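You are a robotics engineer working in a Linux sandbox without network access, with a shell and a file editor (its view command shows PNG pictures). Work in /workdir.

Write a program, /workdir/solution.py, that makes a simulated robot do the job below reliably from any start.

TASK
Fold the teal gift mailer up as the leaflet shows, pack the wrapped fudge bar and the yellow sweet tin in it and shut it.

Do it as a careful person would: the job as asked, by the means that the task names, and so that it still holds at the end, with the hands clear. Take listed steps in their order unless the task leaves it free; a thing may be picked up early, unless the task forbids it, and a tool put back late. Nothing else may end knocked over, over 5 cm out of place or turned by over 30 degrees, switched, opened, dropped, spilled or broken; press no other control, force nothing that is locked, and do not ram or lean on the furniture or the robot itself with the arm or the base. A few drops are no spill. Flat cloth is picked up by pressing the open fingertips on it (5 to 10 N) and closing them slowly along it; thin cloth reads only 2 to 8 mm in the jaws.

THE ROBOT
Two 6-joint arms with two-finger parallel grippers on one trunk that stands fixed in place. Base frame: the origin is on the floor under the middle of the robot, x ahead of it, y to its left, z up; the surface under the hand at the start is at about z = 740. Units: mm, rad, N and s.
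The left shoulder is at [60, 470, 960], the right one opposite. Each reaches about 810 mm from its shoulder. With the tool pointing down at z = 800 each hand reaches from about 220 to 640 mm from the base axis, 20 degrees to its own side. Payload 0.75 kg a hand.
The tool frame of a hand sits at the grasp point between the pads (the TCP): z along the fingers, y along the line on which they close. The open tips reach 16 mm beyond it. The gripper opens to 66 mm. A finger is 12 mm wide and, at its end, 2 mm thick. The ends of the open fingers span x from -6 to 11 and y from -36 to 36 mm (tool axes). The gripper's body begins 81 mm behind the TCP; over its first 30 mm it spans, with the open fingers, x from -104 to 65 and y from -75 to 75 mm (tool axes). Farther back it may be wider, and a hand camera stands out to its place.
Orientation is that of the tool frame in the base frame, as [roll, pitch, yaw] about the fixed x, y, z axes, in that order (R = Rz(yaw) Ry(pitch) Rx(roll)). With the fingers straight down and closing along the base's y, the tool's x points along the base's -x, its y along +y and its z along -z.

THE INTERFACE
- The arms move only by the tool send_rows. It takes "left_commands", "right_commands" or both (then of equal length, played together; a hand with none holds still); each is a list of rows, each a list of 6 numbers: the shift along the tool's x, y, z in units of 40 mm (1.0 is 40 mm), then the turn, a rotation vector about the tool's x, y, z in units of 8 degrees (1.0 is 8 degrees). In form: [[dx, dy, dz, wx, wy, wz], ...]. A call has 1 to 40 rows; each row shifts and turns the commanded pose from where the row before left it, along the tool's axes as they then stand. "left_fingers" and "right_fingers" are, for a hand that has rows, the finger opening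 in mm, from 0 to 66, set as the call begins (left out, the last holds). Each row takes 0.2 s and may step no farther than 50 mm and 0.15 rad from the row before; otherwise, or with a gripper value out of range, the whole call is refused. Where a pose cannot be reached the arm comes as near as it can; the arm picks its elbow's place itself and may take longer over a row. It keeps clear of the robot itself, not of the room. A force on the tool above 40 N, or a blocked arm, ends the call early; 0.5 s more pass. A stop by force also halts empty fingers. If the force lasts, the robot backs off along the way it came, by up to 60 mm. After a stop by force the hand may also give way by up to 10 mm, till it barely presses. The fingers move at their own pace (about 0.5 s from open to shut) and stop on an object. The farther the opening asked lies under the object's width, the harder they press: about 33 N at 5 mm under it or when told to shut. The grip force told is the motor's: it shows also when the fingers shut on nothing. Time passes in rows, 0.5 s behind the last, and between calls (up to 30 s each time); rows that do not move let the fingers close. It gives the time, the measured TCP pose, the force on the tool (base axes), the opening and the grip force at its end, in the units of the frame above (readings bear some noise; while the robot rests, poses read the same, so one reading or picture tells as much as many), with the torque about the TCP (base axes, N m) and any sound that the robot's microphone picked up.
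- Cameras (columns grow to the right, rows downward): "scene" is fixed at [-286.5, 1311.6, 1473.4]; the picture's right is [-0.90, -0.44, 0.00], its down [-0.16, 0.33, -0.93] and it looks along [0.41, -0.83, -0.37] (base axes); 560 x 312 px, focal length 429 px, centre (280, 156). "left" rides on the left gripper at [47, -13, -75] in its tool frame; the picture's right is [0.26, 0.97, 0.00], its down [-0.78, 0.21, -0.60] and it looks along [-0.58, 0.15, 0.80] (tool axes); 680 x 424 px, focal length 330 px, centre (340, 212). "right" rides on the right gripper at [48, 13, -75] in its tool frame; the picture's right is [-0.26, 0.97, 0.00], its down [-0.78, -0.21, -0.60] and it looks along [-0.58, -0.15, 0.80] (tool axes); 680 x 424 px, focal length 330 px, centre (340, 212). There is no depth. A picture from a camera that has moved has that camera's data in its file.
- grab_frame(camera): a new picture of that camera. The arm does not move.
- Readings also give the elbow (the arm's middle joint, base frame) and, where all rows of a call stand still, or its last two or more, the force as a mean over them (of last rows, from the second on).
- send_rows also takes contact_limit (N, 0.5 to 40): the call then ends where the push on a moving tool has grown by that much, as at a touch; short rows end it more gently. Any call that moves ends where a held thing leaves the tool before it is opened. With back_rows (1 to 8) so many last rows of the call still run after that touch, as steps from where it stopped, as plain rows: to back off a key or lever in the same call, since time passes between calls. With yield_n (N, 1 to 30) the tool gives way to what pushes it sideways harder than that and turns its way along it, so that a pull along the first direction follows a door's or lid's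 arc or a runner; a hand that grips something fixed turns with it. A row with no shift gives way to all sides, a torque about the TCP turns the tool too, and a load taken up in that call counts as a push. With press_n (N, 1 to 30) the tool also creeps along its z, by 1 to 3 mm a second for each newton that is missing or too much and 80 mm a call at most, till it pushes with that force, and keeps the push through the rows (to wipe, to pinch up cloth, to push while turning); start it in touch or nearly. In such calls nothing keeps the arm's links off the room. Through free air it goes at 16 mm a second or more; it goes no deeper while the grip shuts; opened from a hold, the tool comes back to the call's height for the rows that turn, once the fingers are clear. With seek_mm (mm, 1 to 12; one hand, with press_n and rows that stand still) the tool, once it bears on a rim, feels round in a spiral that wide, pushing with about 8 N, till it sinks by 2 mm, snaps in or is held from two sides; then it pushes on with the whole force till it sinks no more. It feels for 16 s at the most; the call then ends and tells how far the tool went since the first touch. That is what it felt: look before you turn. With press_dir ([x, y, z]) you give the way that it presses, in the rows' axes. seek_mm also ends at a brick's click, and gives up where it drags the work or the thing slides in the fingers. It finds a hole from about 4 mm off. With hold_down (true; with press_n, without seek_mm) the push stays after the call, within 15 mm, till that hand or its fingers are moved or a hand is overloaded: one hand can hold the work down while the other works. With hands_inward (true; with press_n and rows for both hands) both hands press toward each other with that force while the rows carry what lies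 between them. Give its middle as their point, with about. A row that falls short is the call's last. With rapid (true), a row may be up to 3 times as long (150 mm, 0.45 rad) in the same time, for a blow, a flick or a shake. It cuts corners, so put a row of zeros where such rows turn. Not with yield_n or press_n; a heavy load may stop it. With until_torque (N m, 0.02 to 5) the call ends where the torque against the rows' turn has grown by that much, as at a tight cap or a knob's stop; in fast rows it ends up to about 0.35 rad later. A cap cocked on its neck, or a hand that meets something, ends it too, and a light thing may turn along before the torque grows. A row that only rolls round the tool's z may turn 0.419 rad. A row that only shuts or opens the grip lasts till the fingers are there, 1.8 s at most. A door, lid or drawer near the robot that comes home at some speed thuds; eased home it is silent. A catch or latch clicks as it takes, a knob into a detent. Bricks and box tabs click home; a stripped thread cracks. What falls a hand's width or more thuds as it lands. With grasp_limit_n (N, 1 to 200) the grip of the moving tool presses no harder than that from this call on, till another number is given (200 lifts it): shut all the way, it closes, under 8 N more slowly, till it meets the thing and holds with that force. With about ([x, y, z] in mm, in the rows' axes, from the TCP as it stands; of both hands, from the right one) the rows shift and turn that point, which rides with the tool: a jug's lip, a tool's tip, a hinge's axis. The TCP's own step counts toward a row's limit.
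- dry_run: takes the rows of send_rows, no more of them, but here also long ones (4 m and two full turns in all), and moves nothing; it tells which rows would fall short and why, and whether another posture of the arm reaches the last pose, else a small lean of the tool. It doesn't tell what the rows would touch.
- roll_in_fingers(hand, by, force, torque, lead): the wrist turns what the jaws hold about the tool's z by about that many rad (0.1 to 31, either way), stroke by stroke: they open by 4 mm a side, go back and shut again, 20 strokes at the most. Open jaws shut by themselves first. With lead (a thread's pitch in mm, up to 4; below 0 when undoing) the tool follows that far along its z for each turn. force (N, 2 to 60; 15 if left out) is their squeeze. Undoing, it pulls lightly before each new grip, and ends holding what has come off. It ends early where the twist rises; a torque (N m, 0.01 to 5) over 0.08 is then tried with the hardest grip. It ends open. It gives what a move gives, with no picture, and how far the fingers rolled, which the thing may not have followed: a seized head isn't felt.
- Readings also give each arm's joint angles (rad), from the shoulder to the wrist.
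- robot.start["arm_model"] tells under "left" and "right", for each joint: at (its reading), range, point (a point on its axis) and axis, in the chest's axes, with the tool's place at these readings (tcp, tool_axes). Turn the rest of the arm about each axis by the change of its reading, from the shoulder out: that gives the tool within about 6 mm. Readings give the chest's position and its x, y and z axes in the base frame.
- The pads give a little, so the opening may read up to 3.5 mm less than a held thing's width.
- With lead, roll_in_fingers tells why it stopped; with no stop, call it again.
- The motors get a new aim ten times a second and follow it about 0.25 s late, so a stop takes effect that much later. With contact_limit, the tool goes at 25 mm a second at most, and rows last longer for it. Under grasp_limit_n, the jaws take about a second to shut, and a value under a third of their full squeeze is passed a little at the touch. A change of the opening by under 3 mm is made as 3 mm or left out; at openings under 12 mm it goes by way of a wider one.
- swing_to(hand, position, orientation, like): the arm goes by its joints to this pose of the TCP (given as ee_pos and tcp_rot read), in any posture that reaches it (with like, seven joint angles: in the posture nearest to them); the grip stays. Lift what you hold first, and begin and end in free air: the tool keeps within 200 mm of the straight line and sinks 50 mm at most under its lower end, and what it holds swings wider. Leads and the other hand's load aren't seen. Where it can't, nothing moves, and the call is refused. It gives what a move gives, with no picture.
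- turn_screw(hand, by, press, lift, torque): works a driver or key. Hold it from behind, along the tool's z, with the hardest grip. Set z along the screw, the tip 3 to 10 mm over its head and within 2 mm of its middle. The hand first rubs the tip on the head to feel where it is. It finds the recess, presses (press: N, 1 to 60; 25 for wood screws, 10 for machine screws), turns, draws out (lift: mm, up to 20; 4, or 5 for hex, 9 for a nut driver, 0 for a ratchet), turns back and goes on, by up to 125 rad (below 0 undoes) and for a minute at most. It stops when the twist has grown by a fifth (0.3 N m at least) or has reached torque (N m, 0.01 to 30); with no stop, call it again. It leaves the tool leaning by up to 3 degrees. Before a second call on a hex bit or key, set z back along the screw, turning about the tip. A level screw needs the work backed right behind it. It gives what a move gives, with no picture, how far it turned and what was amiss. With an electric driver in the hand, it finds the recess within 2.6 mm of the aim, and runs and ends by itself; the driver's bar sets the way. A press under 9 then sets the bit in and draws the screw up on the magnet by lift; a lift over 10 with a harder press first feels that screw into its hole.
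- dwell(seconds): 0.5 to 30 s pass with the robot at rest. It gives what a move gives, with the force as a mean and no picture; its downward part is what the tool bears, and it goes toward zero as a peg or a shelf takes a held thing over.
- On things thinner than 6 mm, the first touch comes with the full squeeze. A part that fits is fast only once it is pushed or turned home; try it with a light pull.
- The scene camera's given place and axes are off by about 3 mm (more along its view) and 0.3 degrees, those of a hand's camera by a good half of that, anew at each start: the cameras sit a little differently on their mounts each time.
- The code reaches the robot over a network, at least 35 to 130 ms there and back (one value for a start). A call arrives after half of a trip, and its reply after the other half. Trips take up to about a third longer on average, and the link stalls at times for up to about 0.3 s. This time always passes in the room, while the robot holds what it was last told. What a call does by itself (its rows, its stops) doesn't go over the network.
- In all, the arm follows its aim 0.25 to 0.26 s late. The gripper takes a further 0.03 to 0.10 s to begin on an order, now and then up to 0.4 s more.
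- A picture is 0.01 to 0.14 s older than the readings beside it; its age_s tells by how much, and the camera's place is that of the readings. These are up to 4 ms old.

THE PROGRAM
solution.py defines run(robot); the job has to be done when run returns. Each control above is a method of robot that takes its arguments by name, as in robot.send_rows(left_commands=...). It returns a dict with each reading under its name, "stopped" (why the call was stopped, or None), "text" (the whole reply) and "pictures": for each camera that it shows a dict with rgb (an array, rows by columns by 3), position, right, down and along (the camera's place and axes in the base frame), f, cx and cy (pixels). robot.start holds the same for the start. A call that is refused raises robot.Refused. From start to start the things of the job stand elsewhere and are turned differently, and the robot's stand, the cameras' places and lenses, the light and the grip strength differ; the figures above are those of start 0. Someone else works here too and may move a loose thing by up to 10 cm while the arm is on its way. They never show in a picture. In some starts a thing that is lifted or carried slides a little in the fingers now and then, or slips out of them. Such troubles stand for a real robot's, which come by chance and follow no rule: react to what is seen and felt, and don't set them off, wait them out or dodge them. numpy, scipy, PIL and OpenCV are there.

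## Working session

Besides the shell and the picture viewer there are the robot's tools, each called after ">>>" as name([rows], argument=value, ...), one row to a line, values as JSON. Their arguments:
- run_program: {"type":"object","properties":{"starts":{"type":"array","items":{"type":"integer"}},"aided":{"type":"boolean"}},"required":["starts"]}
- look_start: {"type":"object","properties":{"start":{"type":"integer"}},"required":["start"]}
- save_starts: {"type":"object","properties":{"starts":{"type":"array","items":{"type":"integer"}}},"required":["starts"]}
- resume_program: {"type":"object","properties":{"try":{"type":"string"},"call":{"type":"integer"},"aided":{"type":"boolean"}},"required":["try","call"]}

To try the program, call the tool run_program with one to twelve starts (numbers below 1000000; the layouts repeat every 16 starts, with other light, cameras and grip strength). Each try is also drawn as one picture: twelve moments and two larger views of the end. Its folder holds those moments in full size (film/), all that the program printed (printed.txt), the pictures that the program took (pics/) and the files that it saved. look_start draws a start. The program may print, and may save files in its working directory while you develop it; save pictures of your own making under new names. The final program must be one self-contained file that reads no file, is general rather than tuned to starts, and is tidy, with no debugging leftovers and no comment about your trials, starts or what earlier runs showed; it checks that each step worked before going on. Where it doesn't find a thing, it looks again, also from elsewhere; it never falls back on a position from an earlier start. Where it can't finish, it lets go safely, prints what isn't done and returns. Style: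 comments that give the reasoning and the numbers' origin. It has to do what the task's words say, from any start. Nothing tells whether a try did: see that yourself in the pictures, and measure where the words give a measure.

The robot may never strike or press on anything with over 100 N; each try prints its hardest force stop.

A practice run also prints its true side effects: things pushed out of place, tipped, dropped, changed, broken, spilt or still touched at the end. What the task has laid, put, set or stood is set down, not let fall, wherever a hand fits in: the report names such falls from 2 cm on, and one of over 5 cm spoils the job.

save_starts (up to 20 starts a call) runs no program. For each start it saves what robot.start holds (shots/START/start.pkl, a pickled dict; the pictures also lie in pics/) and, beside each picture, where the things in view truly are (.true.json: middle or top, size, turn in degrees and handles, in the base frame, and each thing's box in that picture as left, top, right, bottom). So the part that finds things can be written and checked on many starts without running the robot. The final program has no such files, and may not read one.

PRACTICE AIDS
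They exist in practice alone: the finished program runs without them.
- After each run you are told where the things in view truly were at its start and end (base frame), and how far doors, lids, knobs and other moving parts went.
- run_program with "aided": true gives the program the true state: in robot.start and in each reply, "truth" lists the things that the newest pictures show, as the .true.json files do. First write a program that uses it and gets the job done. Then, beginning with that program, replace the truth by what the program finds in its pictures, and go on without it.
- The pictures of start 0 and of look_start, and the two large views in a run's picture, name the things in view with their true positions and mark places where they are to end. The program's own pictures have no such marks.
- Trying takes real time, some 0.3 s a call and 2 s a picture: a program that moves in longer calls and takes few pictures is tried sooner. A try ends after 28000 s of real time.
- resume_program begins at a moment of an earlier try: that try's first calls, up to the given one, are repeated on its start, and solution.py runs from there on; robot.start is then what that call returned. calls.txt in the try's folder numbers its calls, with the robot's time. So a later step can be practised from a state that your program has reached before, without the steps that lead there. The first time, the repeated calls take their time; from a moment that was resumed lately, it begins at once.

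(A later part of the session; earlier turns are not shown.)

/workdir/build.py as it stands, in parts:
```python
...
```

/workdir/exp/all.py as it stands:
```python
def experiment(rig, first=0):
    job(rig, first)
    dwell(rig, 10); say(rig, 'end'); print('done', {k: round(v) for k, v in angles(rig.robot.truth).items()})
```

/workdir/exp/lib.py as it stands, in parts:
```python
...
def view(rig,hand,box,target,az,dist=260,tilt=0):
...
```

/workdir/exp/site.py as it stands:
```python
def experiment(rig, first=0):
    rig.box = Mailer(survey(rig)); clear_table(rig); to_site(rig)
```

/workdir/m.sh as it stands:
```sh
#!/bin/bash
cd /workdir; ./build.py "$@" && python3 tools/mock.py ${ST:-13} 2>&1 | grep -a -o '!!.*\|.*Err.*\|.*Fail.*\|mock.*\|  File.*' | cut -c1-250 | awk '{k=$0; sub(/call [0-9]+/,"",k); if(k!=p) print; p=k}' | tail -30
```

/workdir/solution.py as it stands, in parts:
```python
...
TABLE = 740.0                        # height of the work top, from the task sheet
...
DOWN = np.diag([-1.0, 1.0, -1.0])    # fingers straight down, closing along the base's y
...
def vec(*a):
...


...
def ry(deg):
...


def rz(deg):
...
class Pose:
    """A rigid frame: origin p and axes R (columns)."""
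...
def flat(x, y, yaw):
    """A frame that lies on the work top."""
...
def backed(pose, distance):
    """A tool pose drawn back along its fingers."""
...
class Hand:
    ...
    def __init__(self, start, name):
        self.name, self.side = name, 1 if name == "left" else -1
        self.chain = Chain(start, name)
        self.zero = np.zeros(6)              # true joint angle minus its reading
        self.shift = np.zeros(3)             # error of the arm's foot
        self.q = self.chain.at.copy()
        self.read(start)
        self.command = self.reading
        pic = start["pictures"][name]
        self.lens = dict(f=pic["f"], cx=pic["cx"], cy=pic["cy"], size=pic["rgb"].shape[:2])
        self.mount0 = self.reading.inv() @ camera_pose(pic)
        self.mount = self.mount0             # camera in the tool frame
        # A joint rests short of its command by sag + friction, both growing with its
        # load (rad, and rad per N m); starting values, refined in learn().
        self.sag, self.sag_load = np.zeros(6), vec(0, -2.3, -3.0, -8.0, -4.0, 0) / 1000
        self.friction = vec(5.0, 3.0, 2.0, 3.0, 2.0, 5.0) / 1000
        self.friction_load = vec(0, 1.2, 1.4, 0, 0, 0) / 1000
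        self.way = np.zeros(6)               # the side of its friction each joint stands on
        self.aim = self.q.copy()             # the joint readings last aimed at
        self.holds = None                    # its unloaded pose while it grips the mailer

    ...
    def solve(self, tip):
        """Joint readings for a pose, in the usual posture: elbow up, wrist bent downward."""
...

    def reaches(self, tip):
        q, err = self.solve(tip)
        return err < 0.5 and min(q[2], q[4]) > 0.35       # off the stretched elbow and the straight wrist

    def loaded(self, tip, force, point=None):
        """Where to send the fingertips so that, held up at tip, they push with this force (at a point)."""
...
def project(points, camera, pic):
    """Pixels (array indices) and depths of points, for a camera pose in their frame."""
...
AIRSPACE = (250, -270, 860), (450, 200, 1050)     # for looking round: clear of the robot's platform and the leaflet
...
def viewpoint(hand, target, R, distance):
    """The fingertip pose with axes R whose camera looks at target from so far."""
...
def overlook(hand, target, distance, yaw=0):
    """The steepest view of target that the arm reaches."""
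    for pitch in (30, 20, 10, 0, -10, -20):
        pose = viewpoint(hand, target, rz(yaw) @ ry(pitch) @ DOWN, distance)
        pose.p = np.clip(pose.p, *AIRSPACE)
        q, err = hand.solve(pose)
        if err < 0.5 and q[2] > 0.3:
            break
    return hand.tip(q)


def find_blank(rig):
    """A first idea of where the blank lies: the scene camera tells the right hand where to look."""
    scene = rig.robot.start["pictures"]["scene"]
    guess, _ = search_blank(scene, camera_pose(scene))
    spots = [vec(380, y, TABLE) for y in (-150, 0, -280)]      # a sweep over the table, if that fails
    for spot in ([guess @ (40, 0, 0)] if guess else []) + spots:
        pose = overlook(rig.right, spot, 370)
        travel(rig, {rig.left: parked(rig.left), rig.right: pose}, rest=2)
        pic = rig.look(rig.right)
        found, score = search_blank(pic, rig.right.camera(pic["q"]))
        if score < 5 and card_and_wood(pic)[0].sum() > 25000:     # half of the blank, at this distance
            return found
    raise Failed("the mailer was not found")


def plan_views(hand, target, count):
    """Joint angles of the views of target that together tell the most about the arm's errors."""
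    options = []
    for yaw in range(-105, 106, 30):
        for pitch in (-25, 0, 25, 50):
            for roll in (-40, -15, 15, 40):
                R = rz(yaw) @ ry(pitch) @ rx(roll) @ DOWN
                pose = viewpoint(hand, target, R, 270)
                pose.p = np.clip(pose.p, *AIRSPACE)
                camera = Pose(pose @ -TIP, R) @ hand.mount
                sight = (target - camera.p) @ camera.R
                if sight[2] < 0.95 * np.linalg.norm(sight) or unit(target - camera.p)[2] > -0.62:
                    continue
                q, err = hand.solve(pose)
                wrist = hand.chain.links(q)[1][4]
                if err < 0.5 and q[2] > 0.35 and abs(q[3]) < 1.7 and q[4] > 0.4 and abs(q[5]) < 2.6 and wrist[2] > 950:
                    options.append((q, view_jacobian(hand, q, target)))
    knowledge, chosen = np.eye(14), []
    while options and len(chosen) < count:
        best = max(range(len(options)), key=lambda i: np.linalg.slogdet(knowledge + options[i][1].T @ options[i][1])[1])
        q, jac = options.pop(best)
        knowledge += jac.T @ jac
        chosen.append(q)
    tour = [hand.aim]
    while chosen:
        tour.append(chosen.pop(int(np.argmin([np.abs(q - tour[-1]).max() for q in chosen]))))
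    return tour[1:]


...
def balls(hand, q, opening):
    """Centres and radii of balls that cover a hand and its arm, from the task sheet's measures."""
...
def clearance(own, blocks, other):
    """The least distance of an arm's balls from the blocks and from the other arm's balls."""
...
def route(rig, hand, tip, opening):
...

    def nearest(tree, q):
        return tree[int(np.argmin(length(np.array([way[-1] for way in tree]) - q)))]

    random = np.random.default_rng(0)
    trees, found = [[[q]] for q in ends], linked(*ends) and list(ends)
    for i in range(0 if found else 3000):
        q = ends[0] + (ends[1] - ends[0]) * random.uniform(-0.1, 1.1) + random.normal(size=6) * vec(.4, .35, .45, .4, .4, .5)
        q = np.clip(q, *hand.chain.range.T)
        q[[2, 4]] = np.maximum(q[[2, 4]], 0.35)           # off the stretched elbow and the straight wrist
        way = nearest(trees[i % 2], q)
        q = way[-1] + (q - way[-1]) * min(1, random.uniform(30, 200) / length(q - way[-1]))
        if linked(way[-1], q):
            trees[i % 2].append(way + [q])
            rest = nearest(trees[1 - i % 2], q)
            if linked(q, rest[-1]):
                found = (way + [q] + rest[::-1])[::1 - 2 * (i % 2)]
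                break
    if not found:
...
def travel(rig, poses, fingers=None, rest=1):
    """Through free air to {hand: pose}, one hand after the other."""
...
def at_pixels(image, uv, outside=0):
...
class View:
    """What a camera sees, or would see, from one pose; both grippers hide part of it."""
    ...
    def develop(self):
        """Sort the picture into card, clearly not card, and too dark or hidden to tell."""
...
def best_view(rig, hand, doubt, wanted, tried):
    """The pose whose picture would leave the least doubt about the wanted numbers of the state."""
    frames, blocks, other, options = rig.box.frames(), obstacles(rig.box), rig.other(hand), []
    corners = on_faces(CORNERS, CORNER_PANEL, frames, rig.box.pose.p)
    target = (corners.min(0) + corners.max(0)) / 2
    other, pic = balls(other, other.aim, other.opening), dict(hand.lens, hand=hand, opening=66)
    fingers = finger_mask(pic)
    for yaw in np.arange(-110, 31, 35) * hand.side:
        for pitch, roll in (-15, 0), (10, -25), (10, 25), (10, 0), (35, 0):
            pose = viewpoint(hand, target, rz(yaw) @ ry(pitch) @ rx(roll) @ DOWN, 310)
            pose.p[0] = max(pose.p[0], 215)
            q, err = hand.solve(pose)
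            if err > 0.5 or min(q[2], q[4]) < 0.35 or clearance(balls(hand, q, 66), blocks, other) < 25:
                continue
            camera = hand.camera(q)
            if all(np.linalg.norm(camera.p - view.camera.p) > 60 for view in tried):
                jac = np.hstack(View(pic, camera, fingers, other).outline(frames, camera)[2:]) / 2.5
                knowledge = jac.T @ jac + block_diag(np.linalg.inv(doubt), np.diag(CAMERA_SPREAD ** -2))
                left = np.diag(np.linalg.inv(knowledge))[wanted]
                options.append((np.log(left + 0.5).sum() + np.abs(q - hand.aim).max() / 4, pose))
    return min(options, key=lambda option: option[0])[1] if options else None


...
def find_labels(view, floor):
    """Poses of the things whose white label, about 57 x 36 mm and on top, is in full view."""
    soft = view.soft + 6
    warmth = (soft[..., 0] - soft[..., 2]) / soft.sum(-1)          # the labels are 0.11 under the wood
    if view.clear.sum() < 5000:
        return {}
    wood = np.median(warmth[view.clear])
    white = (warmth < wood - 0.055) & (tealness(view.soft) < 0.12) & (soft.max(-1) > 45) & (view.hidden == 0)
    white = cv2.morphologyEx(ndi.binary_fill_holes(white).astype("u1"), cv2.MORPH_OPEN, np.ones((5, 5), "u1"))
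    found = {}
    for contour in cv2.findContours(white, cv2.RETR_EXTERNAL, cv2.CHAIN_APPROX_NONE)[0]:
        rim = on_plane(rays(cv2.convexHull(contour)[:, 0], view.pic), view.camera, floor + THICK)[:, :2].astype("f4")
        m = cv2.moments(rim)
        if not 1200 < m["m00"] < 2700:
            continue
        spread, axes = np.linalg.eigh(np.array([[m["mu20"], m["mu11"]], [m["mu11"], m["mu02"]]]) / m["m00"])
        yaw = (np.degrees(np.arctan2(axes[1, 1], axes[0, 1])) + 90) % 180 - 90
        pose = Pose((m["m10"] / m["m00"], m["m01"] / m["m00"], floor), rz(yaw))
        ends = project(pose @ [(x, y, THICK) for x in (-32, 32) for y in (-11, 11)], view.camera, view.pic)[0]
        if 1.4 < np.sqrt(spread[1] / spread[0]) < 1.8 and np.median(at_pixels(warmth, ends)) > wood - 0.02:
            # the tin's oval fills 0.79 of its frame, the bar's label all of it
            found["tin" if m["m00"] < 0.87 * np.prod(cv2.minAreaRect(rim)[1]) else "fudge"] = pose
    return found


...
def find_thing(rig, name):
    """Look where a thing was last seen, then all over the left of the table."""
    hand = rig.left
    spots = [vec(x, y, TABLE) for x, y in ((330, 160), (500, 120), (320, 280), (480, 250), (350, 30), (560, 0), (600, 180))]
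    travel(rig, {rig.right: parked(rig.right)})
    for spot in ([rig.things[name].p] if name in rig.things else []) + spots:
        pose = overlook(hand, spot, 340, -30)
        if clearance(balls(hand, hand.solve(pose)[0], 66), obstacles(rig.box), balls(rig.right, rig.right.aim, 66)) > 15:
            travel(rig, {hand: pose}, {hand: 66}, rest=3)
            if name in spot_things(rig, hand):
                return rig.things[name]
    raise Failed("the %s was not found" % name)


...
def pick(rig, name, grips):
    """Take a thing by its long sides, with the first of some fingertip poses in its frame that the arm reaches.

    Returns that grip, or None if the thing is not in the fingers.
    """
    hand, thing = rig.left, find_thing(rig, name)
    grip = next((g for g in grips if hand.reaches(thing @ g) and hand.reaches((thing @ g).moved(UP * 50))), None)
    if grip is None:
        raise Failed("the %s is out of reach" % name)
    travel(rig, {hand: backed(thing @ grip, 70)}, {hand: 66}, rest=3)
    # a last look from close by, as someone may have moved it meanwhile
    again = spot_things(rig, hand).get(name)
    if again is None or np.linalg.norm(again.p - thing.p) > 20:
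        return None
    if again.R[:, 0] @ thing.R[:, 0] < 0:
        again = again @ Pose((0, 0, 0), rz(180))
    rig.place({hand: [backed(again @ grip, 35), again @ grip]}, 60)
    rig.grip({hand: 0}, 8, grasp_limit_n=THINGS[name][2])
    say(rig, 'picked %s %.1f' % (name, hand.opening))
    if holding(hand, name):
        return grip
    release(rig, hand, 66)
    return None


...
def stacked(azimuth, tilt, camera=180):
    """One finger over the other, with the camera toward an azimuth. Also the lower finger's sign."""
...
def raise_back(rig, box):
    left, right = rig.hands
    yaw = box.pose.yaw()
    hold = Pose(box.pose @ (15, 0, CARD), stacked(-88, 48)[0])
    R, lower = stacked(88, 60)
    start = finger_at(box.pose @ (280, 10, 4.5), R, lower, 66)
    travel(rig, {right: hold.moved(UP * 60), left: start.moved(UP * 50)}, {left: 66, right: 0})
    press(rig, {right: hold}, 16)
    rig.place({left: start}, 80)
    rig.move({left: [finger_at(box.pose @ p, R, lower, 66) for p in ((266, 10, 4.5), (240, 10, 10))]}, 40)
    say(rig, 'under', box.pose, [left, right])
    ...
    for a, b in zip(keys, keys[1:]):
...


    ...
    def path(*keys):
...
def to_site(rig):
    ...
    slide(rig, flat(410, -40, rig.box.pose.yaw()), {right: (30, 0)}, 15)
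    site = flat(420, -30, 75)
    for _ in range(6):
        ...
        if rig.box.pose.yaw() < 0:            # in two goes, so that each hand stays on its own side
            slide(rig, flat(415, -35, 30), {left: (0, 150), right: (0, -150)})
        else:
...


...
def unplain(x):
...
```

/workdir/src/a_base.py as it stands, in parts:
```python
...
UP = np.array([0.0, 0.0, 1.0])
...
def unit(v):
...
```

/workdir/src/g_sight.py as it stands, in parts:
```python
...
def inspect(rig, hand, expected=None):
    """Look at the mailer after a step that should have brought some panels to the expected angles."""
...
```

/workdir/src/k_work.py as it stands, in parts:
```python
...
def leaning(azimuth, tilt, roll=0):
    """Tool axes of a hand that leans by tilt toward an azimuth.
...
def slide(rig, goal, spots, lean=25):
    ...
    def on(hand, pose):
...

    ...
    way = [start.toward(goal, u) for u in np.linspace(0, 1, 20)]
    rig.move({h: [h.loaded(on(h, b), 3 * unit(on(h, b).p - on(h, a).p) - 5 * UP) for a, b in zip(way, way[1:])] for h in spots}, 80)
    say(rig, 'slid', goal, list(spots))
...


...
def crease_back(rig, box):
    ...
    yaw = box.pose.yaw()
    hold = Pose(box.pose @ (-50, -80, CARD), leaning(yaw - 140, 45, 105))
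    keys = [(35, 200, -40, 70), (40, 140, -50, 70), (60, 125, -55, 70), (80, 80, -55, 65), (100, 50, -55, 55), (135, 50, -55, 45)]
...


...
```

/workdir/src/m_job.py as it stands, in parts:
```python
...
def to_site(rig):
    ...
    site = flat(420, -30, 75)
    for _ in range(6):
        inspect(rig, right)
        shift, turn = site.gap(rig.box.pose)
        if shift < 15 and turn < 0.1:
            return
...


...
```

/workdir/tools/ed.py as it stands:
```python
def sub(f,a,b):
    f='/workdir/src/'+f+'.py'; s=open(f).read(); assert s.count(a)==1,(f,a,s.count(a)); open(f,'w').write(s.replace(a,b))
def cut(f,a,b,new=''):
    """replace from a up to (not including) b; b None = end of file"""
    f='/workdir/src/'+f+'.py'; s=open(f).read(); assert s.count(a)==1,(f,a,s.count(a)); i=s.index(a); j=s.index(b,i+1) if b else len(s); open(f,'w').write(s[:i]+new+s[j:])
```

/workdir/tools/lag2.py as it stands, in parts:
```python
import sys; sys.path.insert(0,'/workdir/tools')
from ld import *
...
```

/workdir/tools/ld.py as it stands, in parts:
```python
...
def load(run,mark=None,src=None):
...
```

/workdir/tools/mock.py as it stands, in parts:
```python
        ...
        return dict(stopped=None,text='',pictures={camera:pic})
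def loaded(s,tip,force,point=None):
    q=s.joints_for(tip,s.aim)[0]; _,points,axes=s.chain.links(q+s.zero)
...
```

>>> resume_program(try="051_start0", call=103, aided=true)

```text
start 0: the program ran to its end; ended at 350 s after 63 calls; force stops 0; side effects: none; picture: runs/056_start0/film.png
truly, at the start (base frame, mm): teal gift mailer middle [428.0, -168.0, 741.0], turned -125.0 degrees; wrapped fudge bar middle [351.0, 206.0, 749.0], turned 28.0 degrees; teal gift mailer inside top [431.0, -170.0, 743.0], turned -125.0 degrees; yellow sweet tin middle [446.0, 108.0, 749.0], turned 41.0 degrees; teal gift mailer right outer wall middle [359.0, -265.0, 741.0], turned to -0.0 degrees (shut 90.0, open 0.0); teal gift mailer right front ear middle [298.0, -209.0, 741.0], turned to -0.0 degrees (shut 90.0, open 0.0); teal gift mailer front wall middle [359.0, -120.0, 741.0], turned to 0.0 degrees (shut 90.0, open 0.0); teal gift mailer right wall top middle [339.0, -293.0, 741.0], turned to 0.0 degrees (shut 90.0, open 0.0); teal gift mailer right back ear middle [432.0, -304.0, 741.0], turned to 0.0 degrees (shut 90.0, open 0.0); teal gift mailer right inner wall middle [320.0, -320.0, 741.0], turned to 0.0 degrees (shut 90.0, open 0.0); teal gift mailer back wall middle [496.0, -217.0, 741.0], turned to -0.0 degrees (shut 90.0, open 0.0); teal gift mailer left front ear middle [423.0, -32.0, 741.0], turned to -0.0 degrees (shut 90.0, open 0.0); teal gift mailer left outer wall middle [497.0, -71.0, 741.0], turned to -0.0 degrees (shut 90.0, open 0.0); teal gift mailer right lid wing middle [506.0, -346.0, 741.0], turned to 0.0 degrees (shut 90.0, open 0.0); teal gift mailer lid middle [564.0, -264.0, 741.0], turned to -0.0 degrees (shut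 90.0, open 0.0); teal gift mailer left back ear middle [558.0, -127.0, 741.0], turned to 0.0 degrees (shut 90.0, open 0.0)
truly, at the end (base frame, mm): teal gift mailer middle [458.0, 4.0, 742.0], turned -17.0 degrees; wrapped fudge bar middle [300.0, 327.0, 749.0], turned 0.0 degrees; teal gift mailer inside top [459.0, 8.0, 743.0], turned -17.0 degrees; yellow sweet tin middle [298.0, 256.0, 749.0], turned 0.0 degrees; teal gift mailer front wall middle [434.0, -76.0, 742.0], turned to 0.1 degrees (shut 90.0, open 0.0); teal gift mailer left front ear middle [330.0, -44.0, 742.0], turned to 0.2 degrees (shut 90.0, open 0.0); teal gift mailer left outer wall middle [344.0, 38.0, 742.0], turned to 0.0 degrees (shut 90.0, open 0.0); teal gift mailer right front ear middle [538.0, -106.0, 742.0], turned to 0.2 degrees (shut 90.0, open 0.0); teal gift mailer back wall middle [482.0, 85.0, 742.0], turned to -0.0 degrees (shut 90.0, open 0.0); teal gift mailer right outer wall middle [572.0, -30.0, 742.0], turned to 0.0 degrees (shut 90.0, open 0.0); teal gift mailer left back ear middle [377.0, 114.0, 742.0], turned to 0.1 degrees (shut 90.0, open 0.0); teal gift mailer right wall top middle [604.0, -40.0, 742.0], turned to 0.0 degrees (shut 90.0, open 0.0); teal gift mailer right back ear middle [585.0, 52.0, 742.0], turned to 0.1 degrees (shut 90.0, open 0.0); teal gift mailer right inner wall middle [636.0, -49.0, 742.0], turned to 0.5 degrees (shut 90.0, open 0.0); teal gift mailer lid middle [505.0, 164.0, 742.0], turned to -0.0 degrees (shut 90.0, open 0.0); teal gift mailer left lid wing middle [410.0, 192.0, 742.0], turned to 0.1 degrees (shut 90.0, open 0.0)
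truly, parts that move: teal gift mailer right outer wall turns from 90 (shut) to 0 (open) degrees: -0 at the start, -0 to 0.1 on the way, 0 at the end; teal gift mailer right front ear turns from 90 (shut) to 0 (open) degrees: -0 at the start, -0 to 0.2 on the way, 0.2 at the end; teal gift mailer front wall turns from 90 (shut) to 0 (open) degrees: 0 at the start, 0 to 0.2 on the way, 0.1 at the end; teal gift mailer right wall top turns from 90 (shut) to 0 (open) degrees: 0 at the start, 0 to 0.1 on the way, 0 at the end; teal gift mailer right back ear turns from 90 (shut) to 0 (open) degrees: 0 at the start, 0 to 0.1 on the way, 0.1 at the end; teal gift mailer right inner wall turns from 90 (shut) to 0 (open) degrees: 0 at the start, 0 to 0.6 on the way, 0.5 at the end; teal gift mailer back wall turns from 90 (shut) to 0 (open) degrees: -0 at the start, -0 to -0 on the way, -0 at the end; teal gift mailer left front ear turns from 90 (shut) to 0 (open) degrees: -0 at the start, -0 to 0.2 on the way, 0.2 at the end
```

```bash
cd /workdir && cat runs/056_start0/log.txt
```

```text
112 45 30 0 24:1 26:2 28:2 34:2
121 8 90 50 22:1 28:2 32:2 32:2
130 20 90 0 22:1 24:2 32:2 32:2
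139 45 55 0 30:2 30:2 36:2 38:2
148 32 90 50 26:2 29:2 32:2 34:2
157 45 75 0 23:2 24:2 30:2 33:2
166 40 90 0 24:2 25:2 29:2 33:2
```

```bash
cd /workdir && python3 - <<'E'
import sys; sys.path.insert(0,'/workdir/tools')
from ed import *
sub('k_work',"stacked(-88, 48)[0])","stacked(-88, 38)[0])")
sub('m_job',"site = flat(420, -30, 75)","site = flat(412, -58, 76)")
sub('m_job',"flat(415, -35, 30)","flat(412, -55, 30)")
cut('b_motion','    def reaches(','    def loaded(','''    def reaches(self, tip):
        q, err = self.solve(tip)
        return err < 0.5 and (self.easy[0] < q).all() and (q < self.easy[1]).all()

''')
sub('b_motion','''        self.q = self.chain.at.copy()
''','''        # the joints' range less a margin, and off the stretched elbow and the straight wrist
        self.easy = np.maximum(self.chain.range[:, 0] + 0.1, vec(-9, -9, 0.6, -9, 0.35, -9)), self.chain.range[:, 1] - 0.1
        self.q = self.chain.at.copy()
''')
sub('f_route','''        q = np.clip(q, *hand.chain.range.T)
        q[[2, 4]] = np.maximum(q[[2, 4]], 0.35)           # off the stretched elbow and the straight wrist
''','''        q = np.clip(q, *hand.easy)
''')
sub('g_sight',"if err > 0.5 or min(q[2], q[4]) < 0.35 or clearance(","if not hand.reaches(pose) or clearance(")
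sub('g_sight',"            q, err = hand.solve(pose)\n","            q = hand.solve(pose)[0]\n")
cut('d_survey','    for pitch in (30, 20','def find_blank','''    for pitch in range(30, -41, -10):
        pose = viewpoint(hand, target, rz(yaw) @ ry(pitch) @ DOWN, distance)
        pose.p = np.clip(pose.p, *AIRSPACE)
        if hand.reaches(pose):
            break
    return pose


''')
sub('d_survey',"                q, err = hand.solve(pose)\n","                q = hand.solve(pose)[0]\n")
sub('d_survey',"if err < 0.5 and q[2] > 0.35 and abs(q[3]) < 1.7 and q[4] > 0.4 and abs(q[5]) < 2.6 and wrist[2] > 950:","if hand.reaches(pose) and abs(q[3]) < 1.7 and abs(q[5]) < 2.6 and wrist[2] > 950:")
sub('h_things','''    if view.clear.sum() < 5000:
        return {}
    wood = np.median(warmth[view.clear])
''','''    table = project(np.mgrid[220:721:5, -300:361:5, TABLE:TABLE + 1].reshape(3, -1).T, view.camera, view.pic)[0]
    table = table[at_pixels(view.clear.astype("u1"), table) > 0]
    if len(table) < 100:
        return {}
    wood = np.median(at_pixels(warmth, table))
''')
sub('h_things',"        if 1.4 < np.sqrt(spread[1] / spread[0]) < 1.8 and np.median(at_pixels(warmth, ends)) > wood - 0.02:",
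'''        whole = not at_pixels(view.hidden, ends, 1).any() and np.median(at_pixels(warmth, ends)) > wood - 0.02
        if whole and 1.4 < np.sqrt(spread[1] / spread[0]) < 1.8:''')
sub('h_things',"travel(rig, {hand: backed(thing @ grip, 70)}, {hand: 66}, rest=3)","travel(rig, {hand: thing @ grip @ Pose((25, 0, -80), np.eye(3))}, {hand: 66}, rest=3)")
sub('h_things',"        if clearance(balls(hand, hand.solve(pose)[0], 66)","        if hand.reaches(pose) and clearance(balls(hand, hand.solve(pose)[0], 66)")
E
cat > tools/labels.py <<'E'
import sys,pickle,glob; sys.path.insert(0,'/workdir')
from solution import *
def view_of(k):
    v=View.__new__(View); v.pic=dict(k['lens'],rgb=cv2.imdecode(k['png'],1)); v.camera=Pose(*k['camera']); v.hidden=cv2.imdecode(k['hidden'],0); return v.develop()
if __name__=='__main__':
  for d in sys.argv[1:]:
   for d in sorted(glob.glob('/workdir/runs/'+d+'*')):
    o=[]
    for s in unplain(pickle.load(open(d+'/sights.pkl','rb'))):
        if 'found' not in s: continue
        f=find_labels(view_of(s['views'][0]),TABLE)
        o.append('%d:'%s['n']+','.join(k[0]+'%.0f'%np.linalg.norm((p.p-s['true'][k].p)[:2]) for k,p in f.items())+''.join('-'+k[0] for k in s['found'] if k not in f))
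    print(d[-11:],*o)
E
./m.sh exp/all.py; python3 tools/labels.py 050 051; ./build.py exp/site.py; for s in 0 1 2 3 4 7 9 11 12 15; do echo "== $s"; python3 tools/mock.py $s 2>&1 | grep -a -o '!!.*\|.*Err.*\|.*Failed:.*' | cut -c1-200 | head -6; done
```

```text
!! call 75 {'right wrist leaflet': -4, 'right fore leaflet': 8}
!! call 76 {'right wrist leaflet': -4, 'right fore leaflet': 3}
!! call 82 {'right wrist leaflet': -2}
!! call 87 {'left rail platform': 10}
!! call 88 {'left rail platform': 8}
!! call 94 {'left rail platform': 8, 'hands': 14}
!! call 95 {'left rail platform': 8, 'hands': 13}
!! call 96 {'left rail platform': 8, 'hands': 14}
!! call 97 {'left rail platform': 10}
!! call 109 {'left d405 platform': 9}
mock time 825 s, 370 calls
/050_start0 36:t3,f3 38:t3,f2 41:f2 50:t2 53:t2
050_start10 35:t1,f1 37:t0-f 40:-f 49: 51:t1-f 54:-t
050_start13
/051_start0 36:t3,f3 38:t3,f3 40:f2 51:t2 53:t2
051_start10 36:t1,f3 38:t0-f 40:-f 51: 53:t1-f 55:-t
051_start13 35:t2,f2 37:f2-t 39:t1 41:f2-t 43:t1 45:f2-t 47:t1 49:t1,f2 51:t1 53:t2,f2 55:t1
051_start15 36:f1 38:t1 40:f2 42:f3 53:t2 55:t4 57:t3 59:t5 61:t3 63:t5 65:t4 67:-t
/051_start3 36:f3 38:t3,f2 40:t4,f3 42:t6-f 51:t3 53:t4
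/051_start8 35:t1,f1 37:t0,f1 39:t1 41:t0,f2 43:t1 45:t0,f1 47:t1 49:t0,f1 51:t1 53:t0,f2 55:t1
== 0
== 1
!! call 15 {'left cam platform': 5}
!! call 16 {'left cam platform': 5}
!! call 17 {'left cam platform': 5}
!! call 18 {'left cam platform': 5}
== 2
!! call 15 {'left cam platform': 5}
!! call 16 {'left cam platform': 5}
!! call 17 {'left cam platform': 5}
!! call 18 {'left cam platform': 5}
== 3
!! call 15 {'left cam platform': -9, 'left rail platform': 8}
!! call 16 {'left rail platform': 5, 'left cam platform': -9}
!! call 17 {'left rail platform': 5, 'left cam platform': -9}
!! call 18 {'left rail platform': 8, 'left cam platform': -9}
== 4
== 7
== 9
!! call 20 {'right fingers platform': 10}
== 11
!! call 15 {'left cam platform': 6}
!! call 16 {'left cam platform': 6}
!! call 17 {'left cam platform': 6}
!! call 18 {'left cam platform': 6}
== 12
== 15
!! call 15 {'left cam platform': 6}
!! call 16 {'left cam platform': 6}
!! call 17 {'left cam platform': 6}
!! call 18 {'left cam platform': 6}
```

```bash
cd /workdir && python3 - <<'E'
import sys; sys.path.insert(0,'/workdir/tools')
from ed import *
sub('m_job',"site = flat(412, -58, 76)","site = flat(412, -50, 76)")
sub('m_job',"shift < 15 and turn < 0.1","shift < 10 and turn < 0.09")
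sub('m_job',"for _ in range(6):\n        inspect(rig, right)","for _ in range(8):\n        inspect(rig, right)")
sub('k_work',"leaning(yaw - 140, 45, 105)","leaning(yaw - 146, 43, 105)")
sub('k_work',"[h.loaded(on(h, b), 3 * unit(on(h, b).p - on(h, a).p) - 5 * UP)","[h.loaded(on(h, b), 4.5 * unit(on(h, b).p - on(h, a).p) - 5 * UP)")
E
./m.sh exp/all.py; grep -a "slid\|seen" runs/051_start10/log.txt | head -9
```

```text
!! call 75 {'right wrist leaflet': 7}
!! call 76 {'right wrist leaflet': 4}
!! call 82 {'right wrist leaflet': 7}
!! call 87 {'left rail platform': 10}
!! call 88 {'left rail platform': 8}
!! call 94 {'left rail platform': 8, 'hands': 14}
!! call 95 {'left rail platform': 8, 'hands': 13}
!! call 96 {'left rail platform': 8, 'hands': 14}
!! call 97 {'left rail platform': 10}
!! call 109 {'left d405 platform': 9}
mock time 823 s, 370 calls
66 seen 1 0.020 x 267(+1) y -84(-0) yaw -2(-0)
70 slid r[30  3  5] e[-4  9  8] |  | 380,-49,-4
73 seen 1 0.000 x 378(+0) y -44(+0) yaw -3(-0)
78 slid l[  2 150   3] e[11 -4  6] r[   1 -151    6] e[2 1 7] |  | 418,-41,21
82 seen 1 0.000 x 415(+1) y -36(+1) yaw 22(+0)
90 slid l[ 91 113   2] e[ 4 -7  6] r[ -87 -111    6] e[ 5 -2  8] |  | 434,-27,62
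94 seen 1 0.000 x 430(-1) y -21(+1) yaw 62(-0)
101 slid l[ 90 109   4] e[  3 -11   7] r[ -89 -112    6] e[ 2 -3  8] |  | 430,-31,71
105 seen 1 0.000 x 426(-1) y -25(+1) yaw 72(-0)
```

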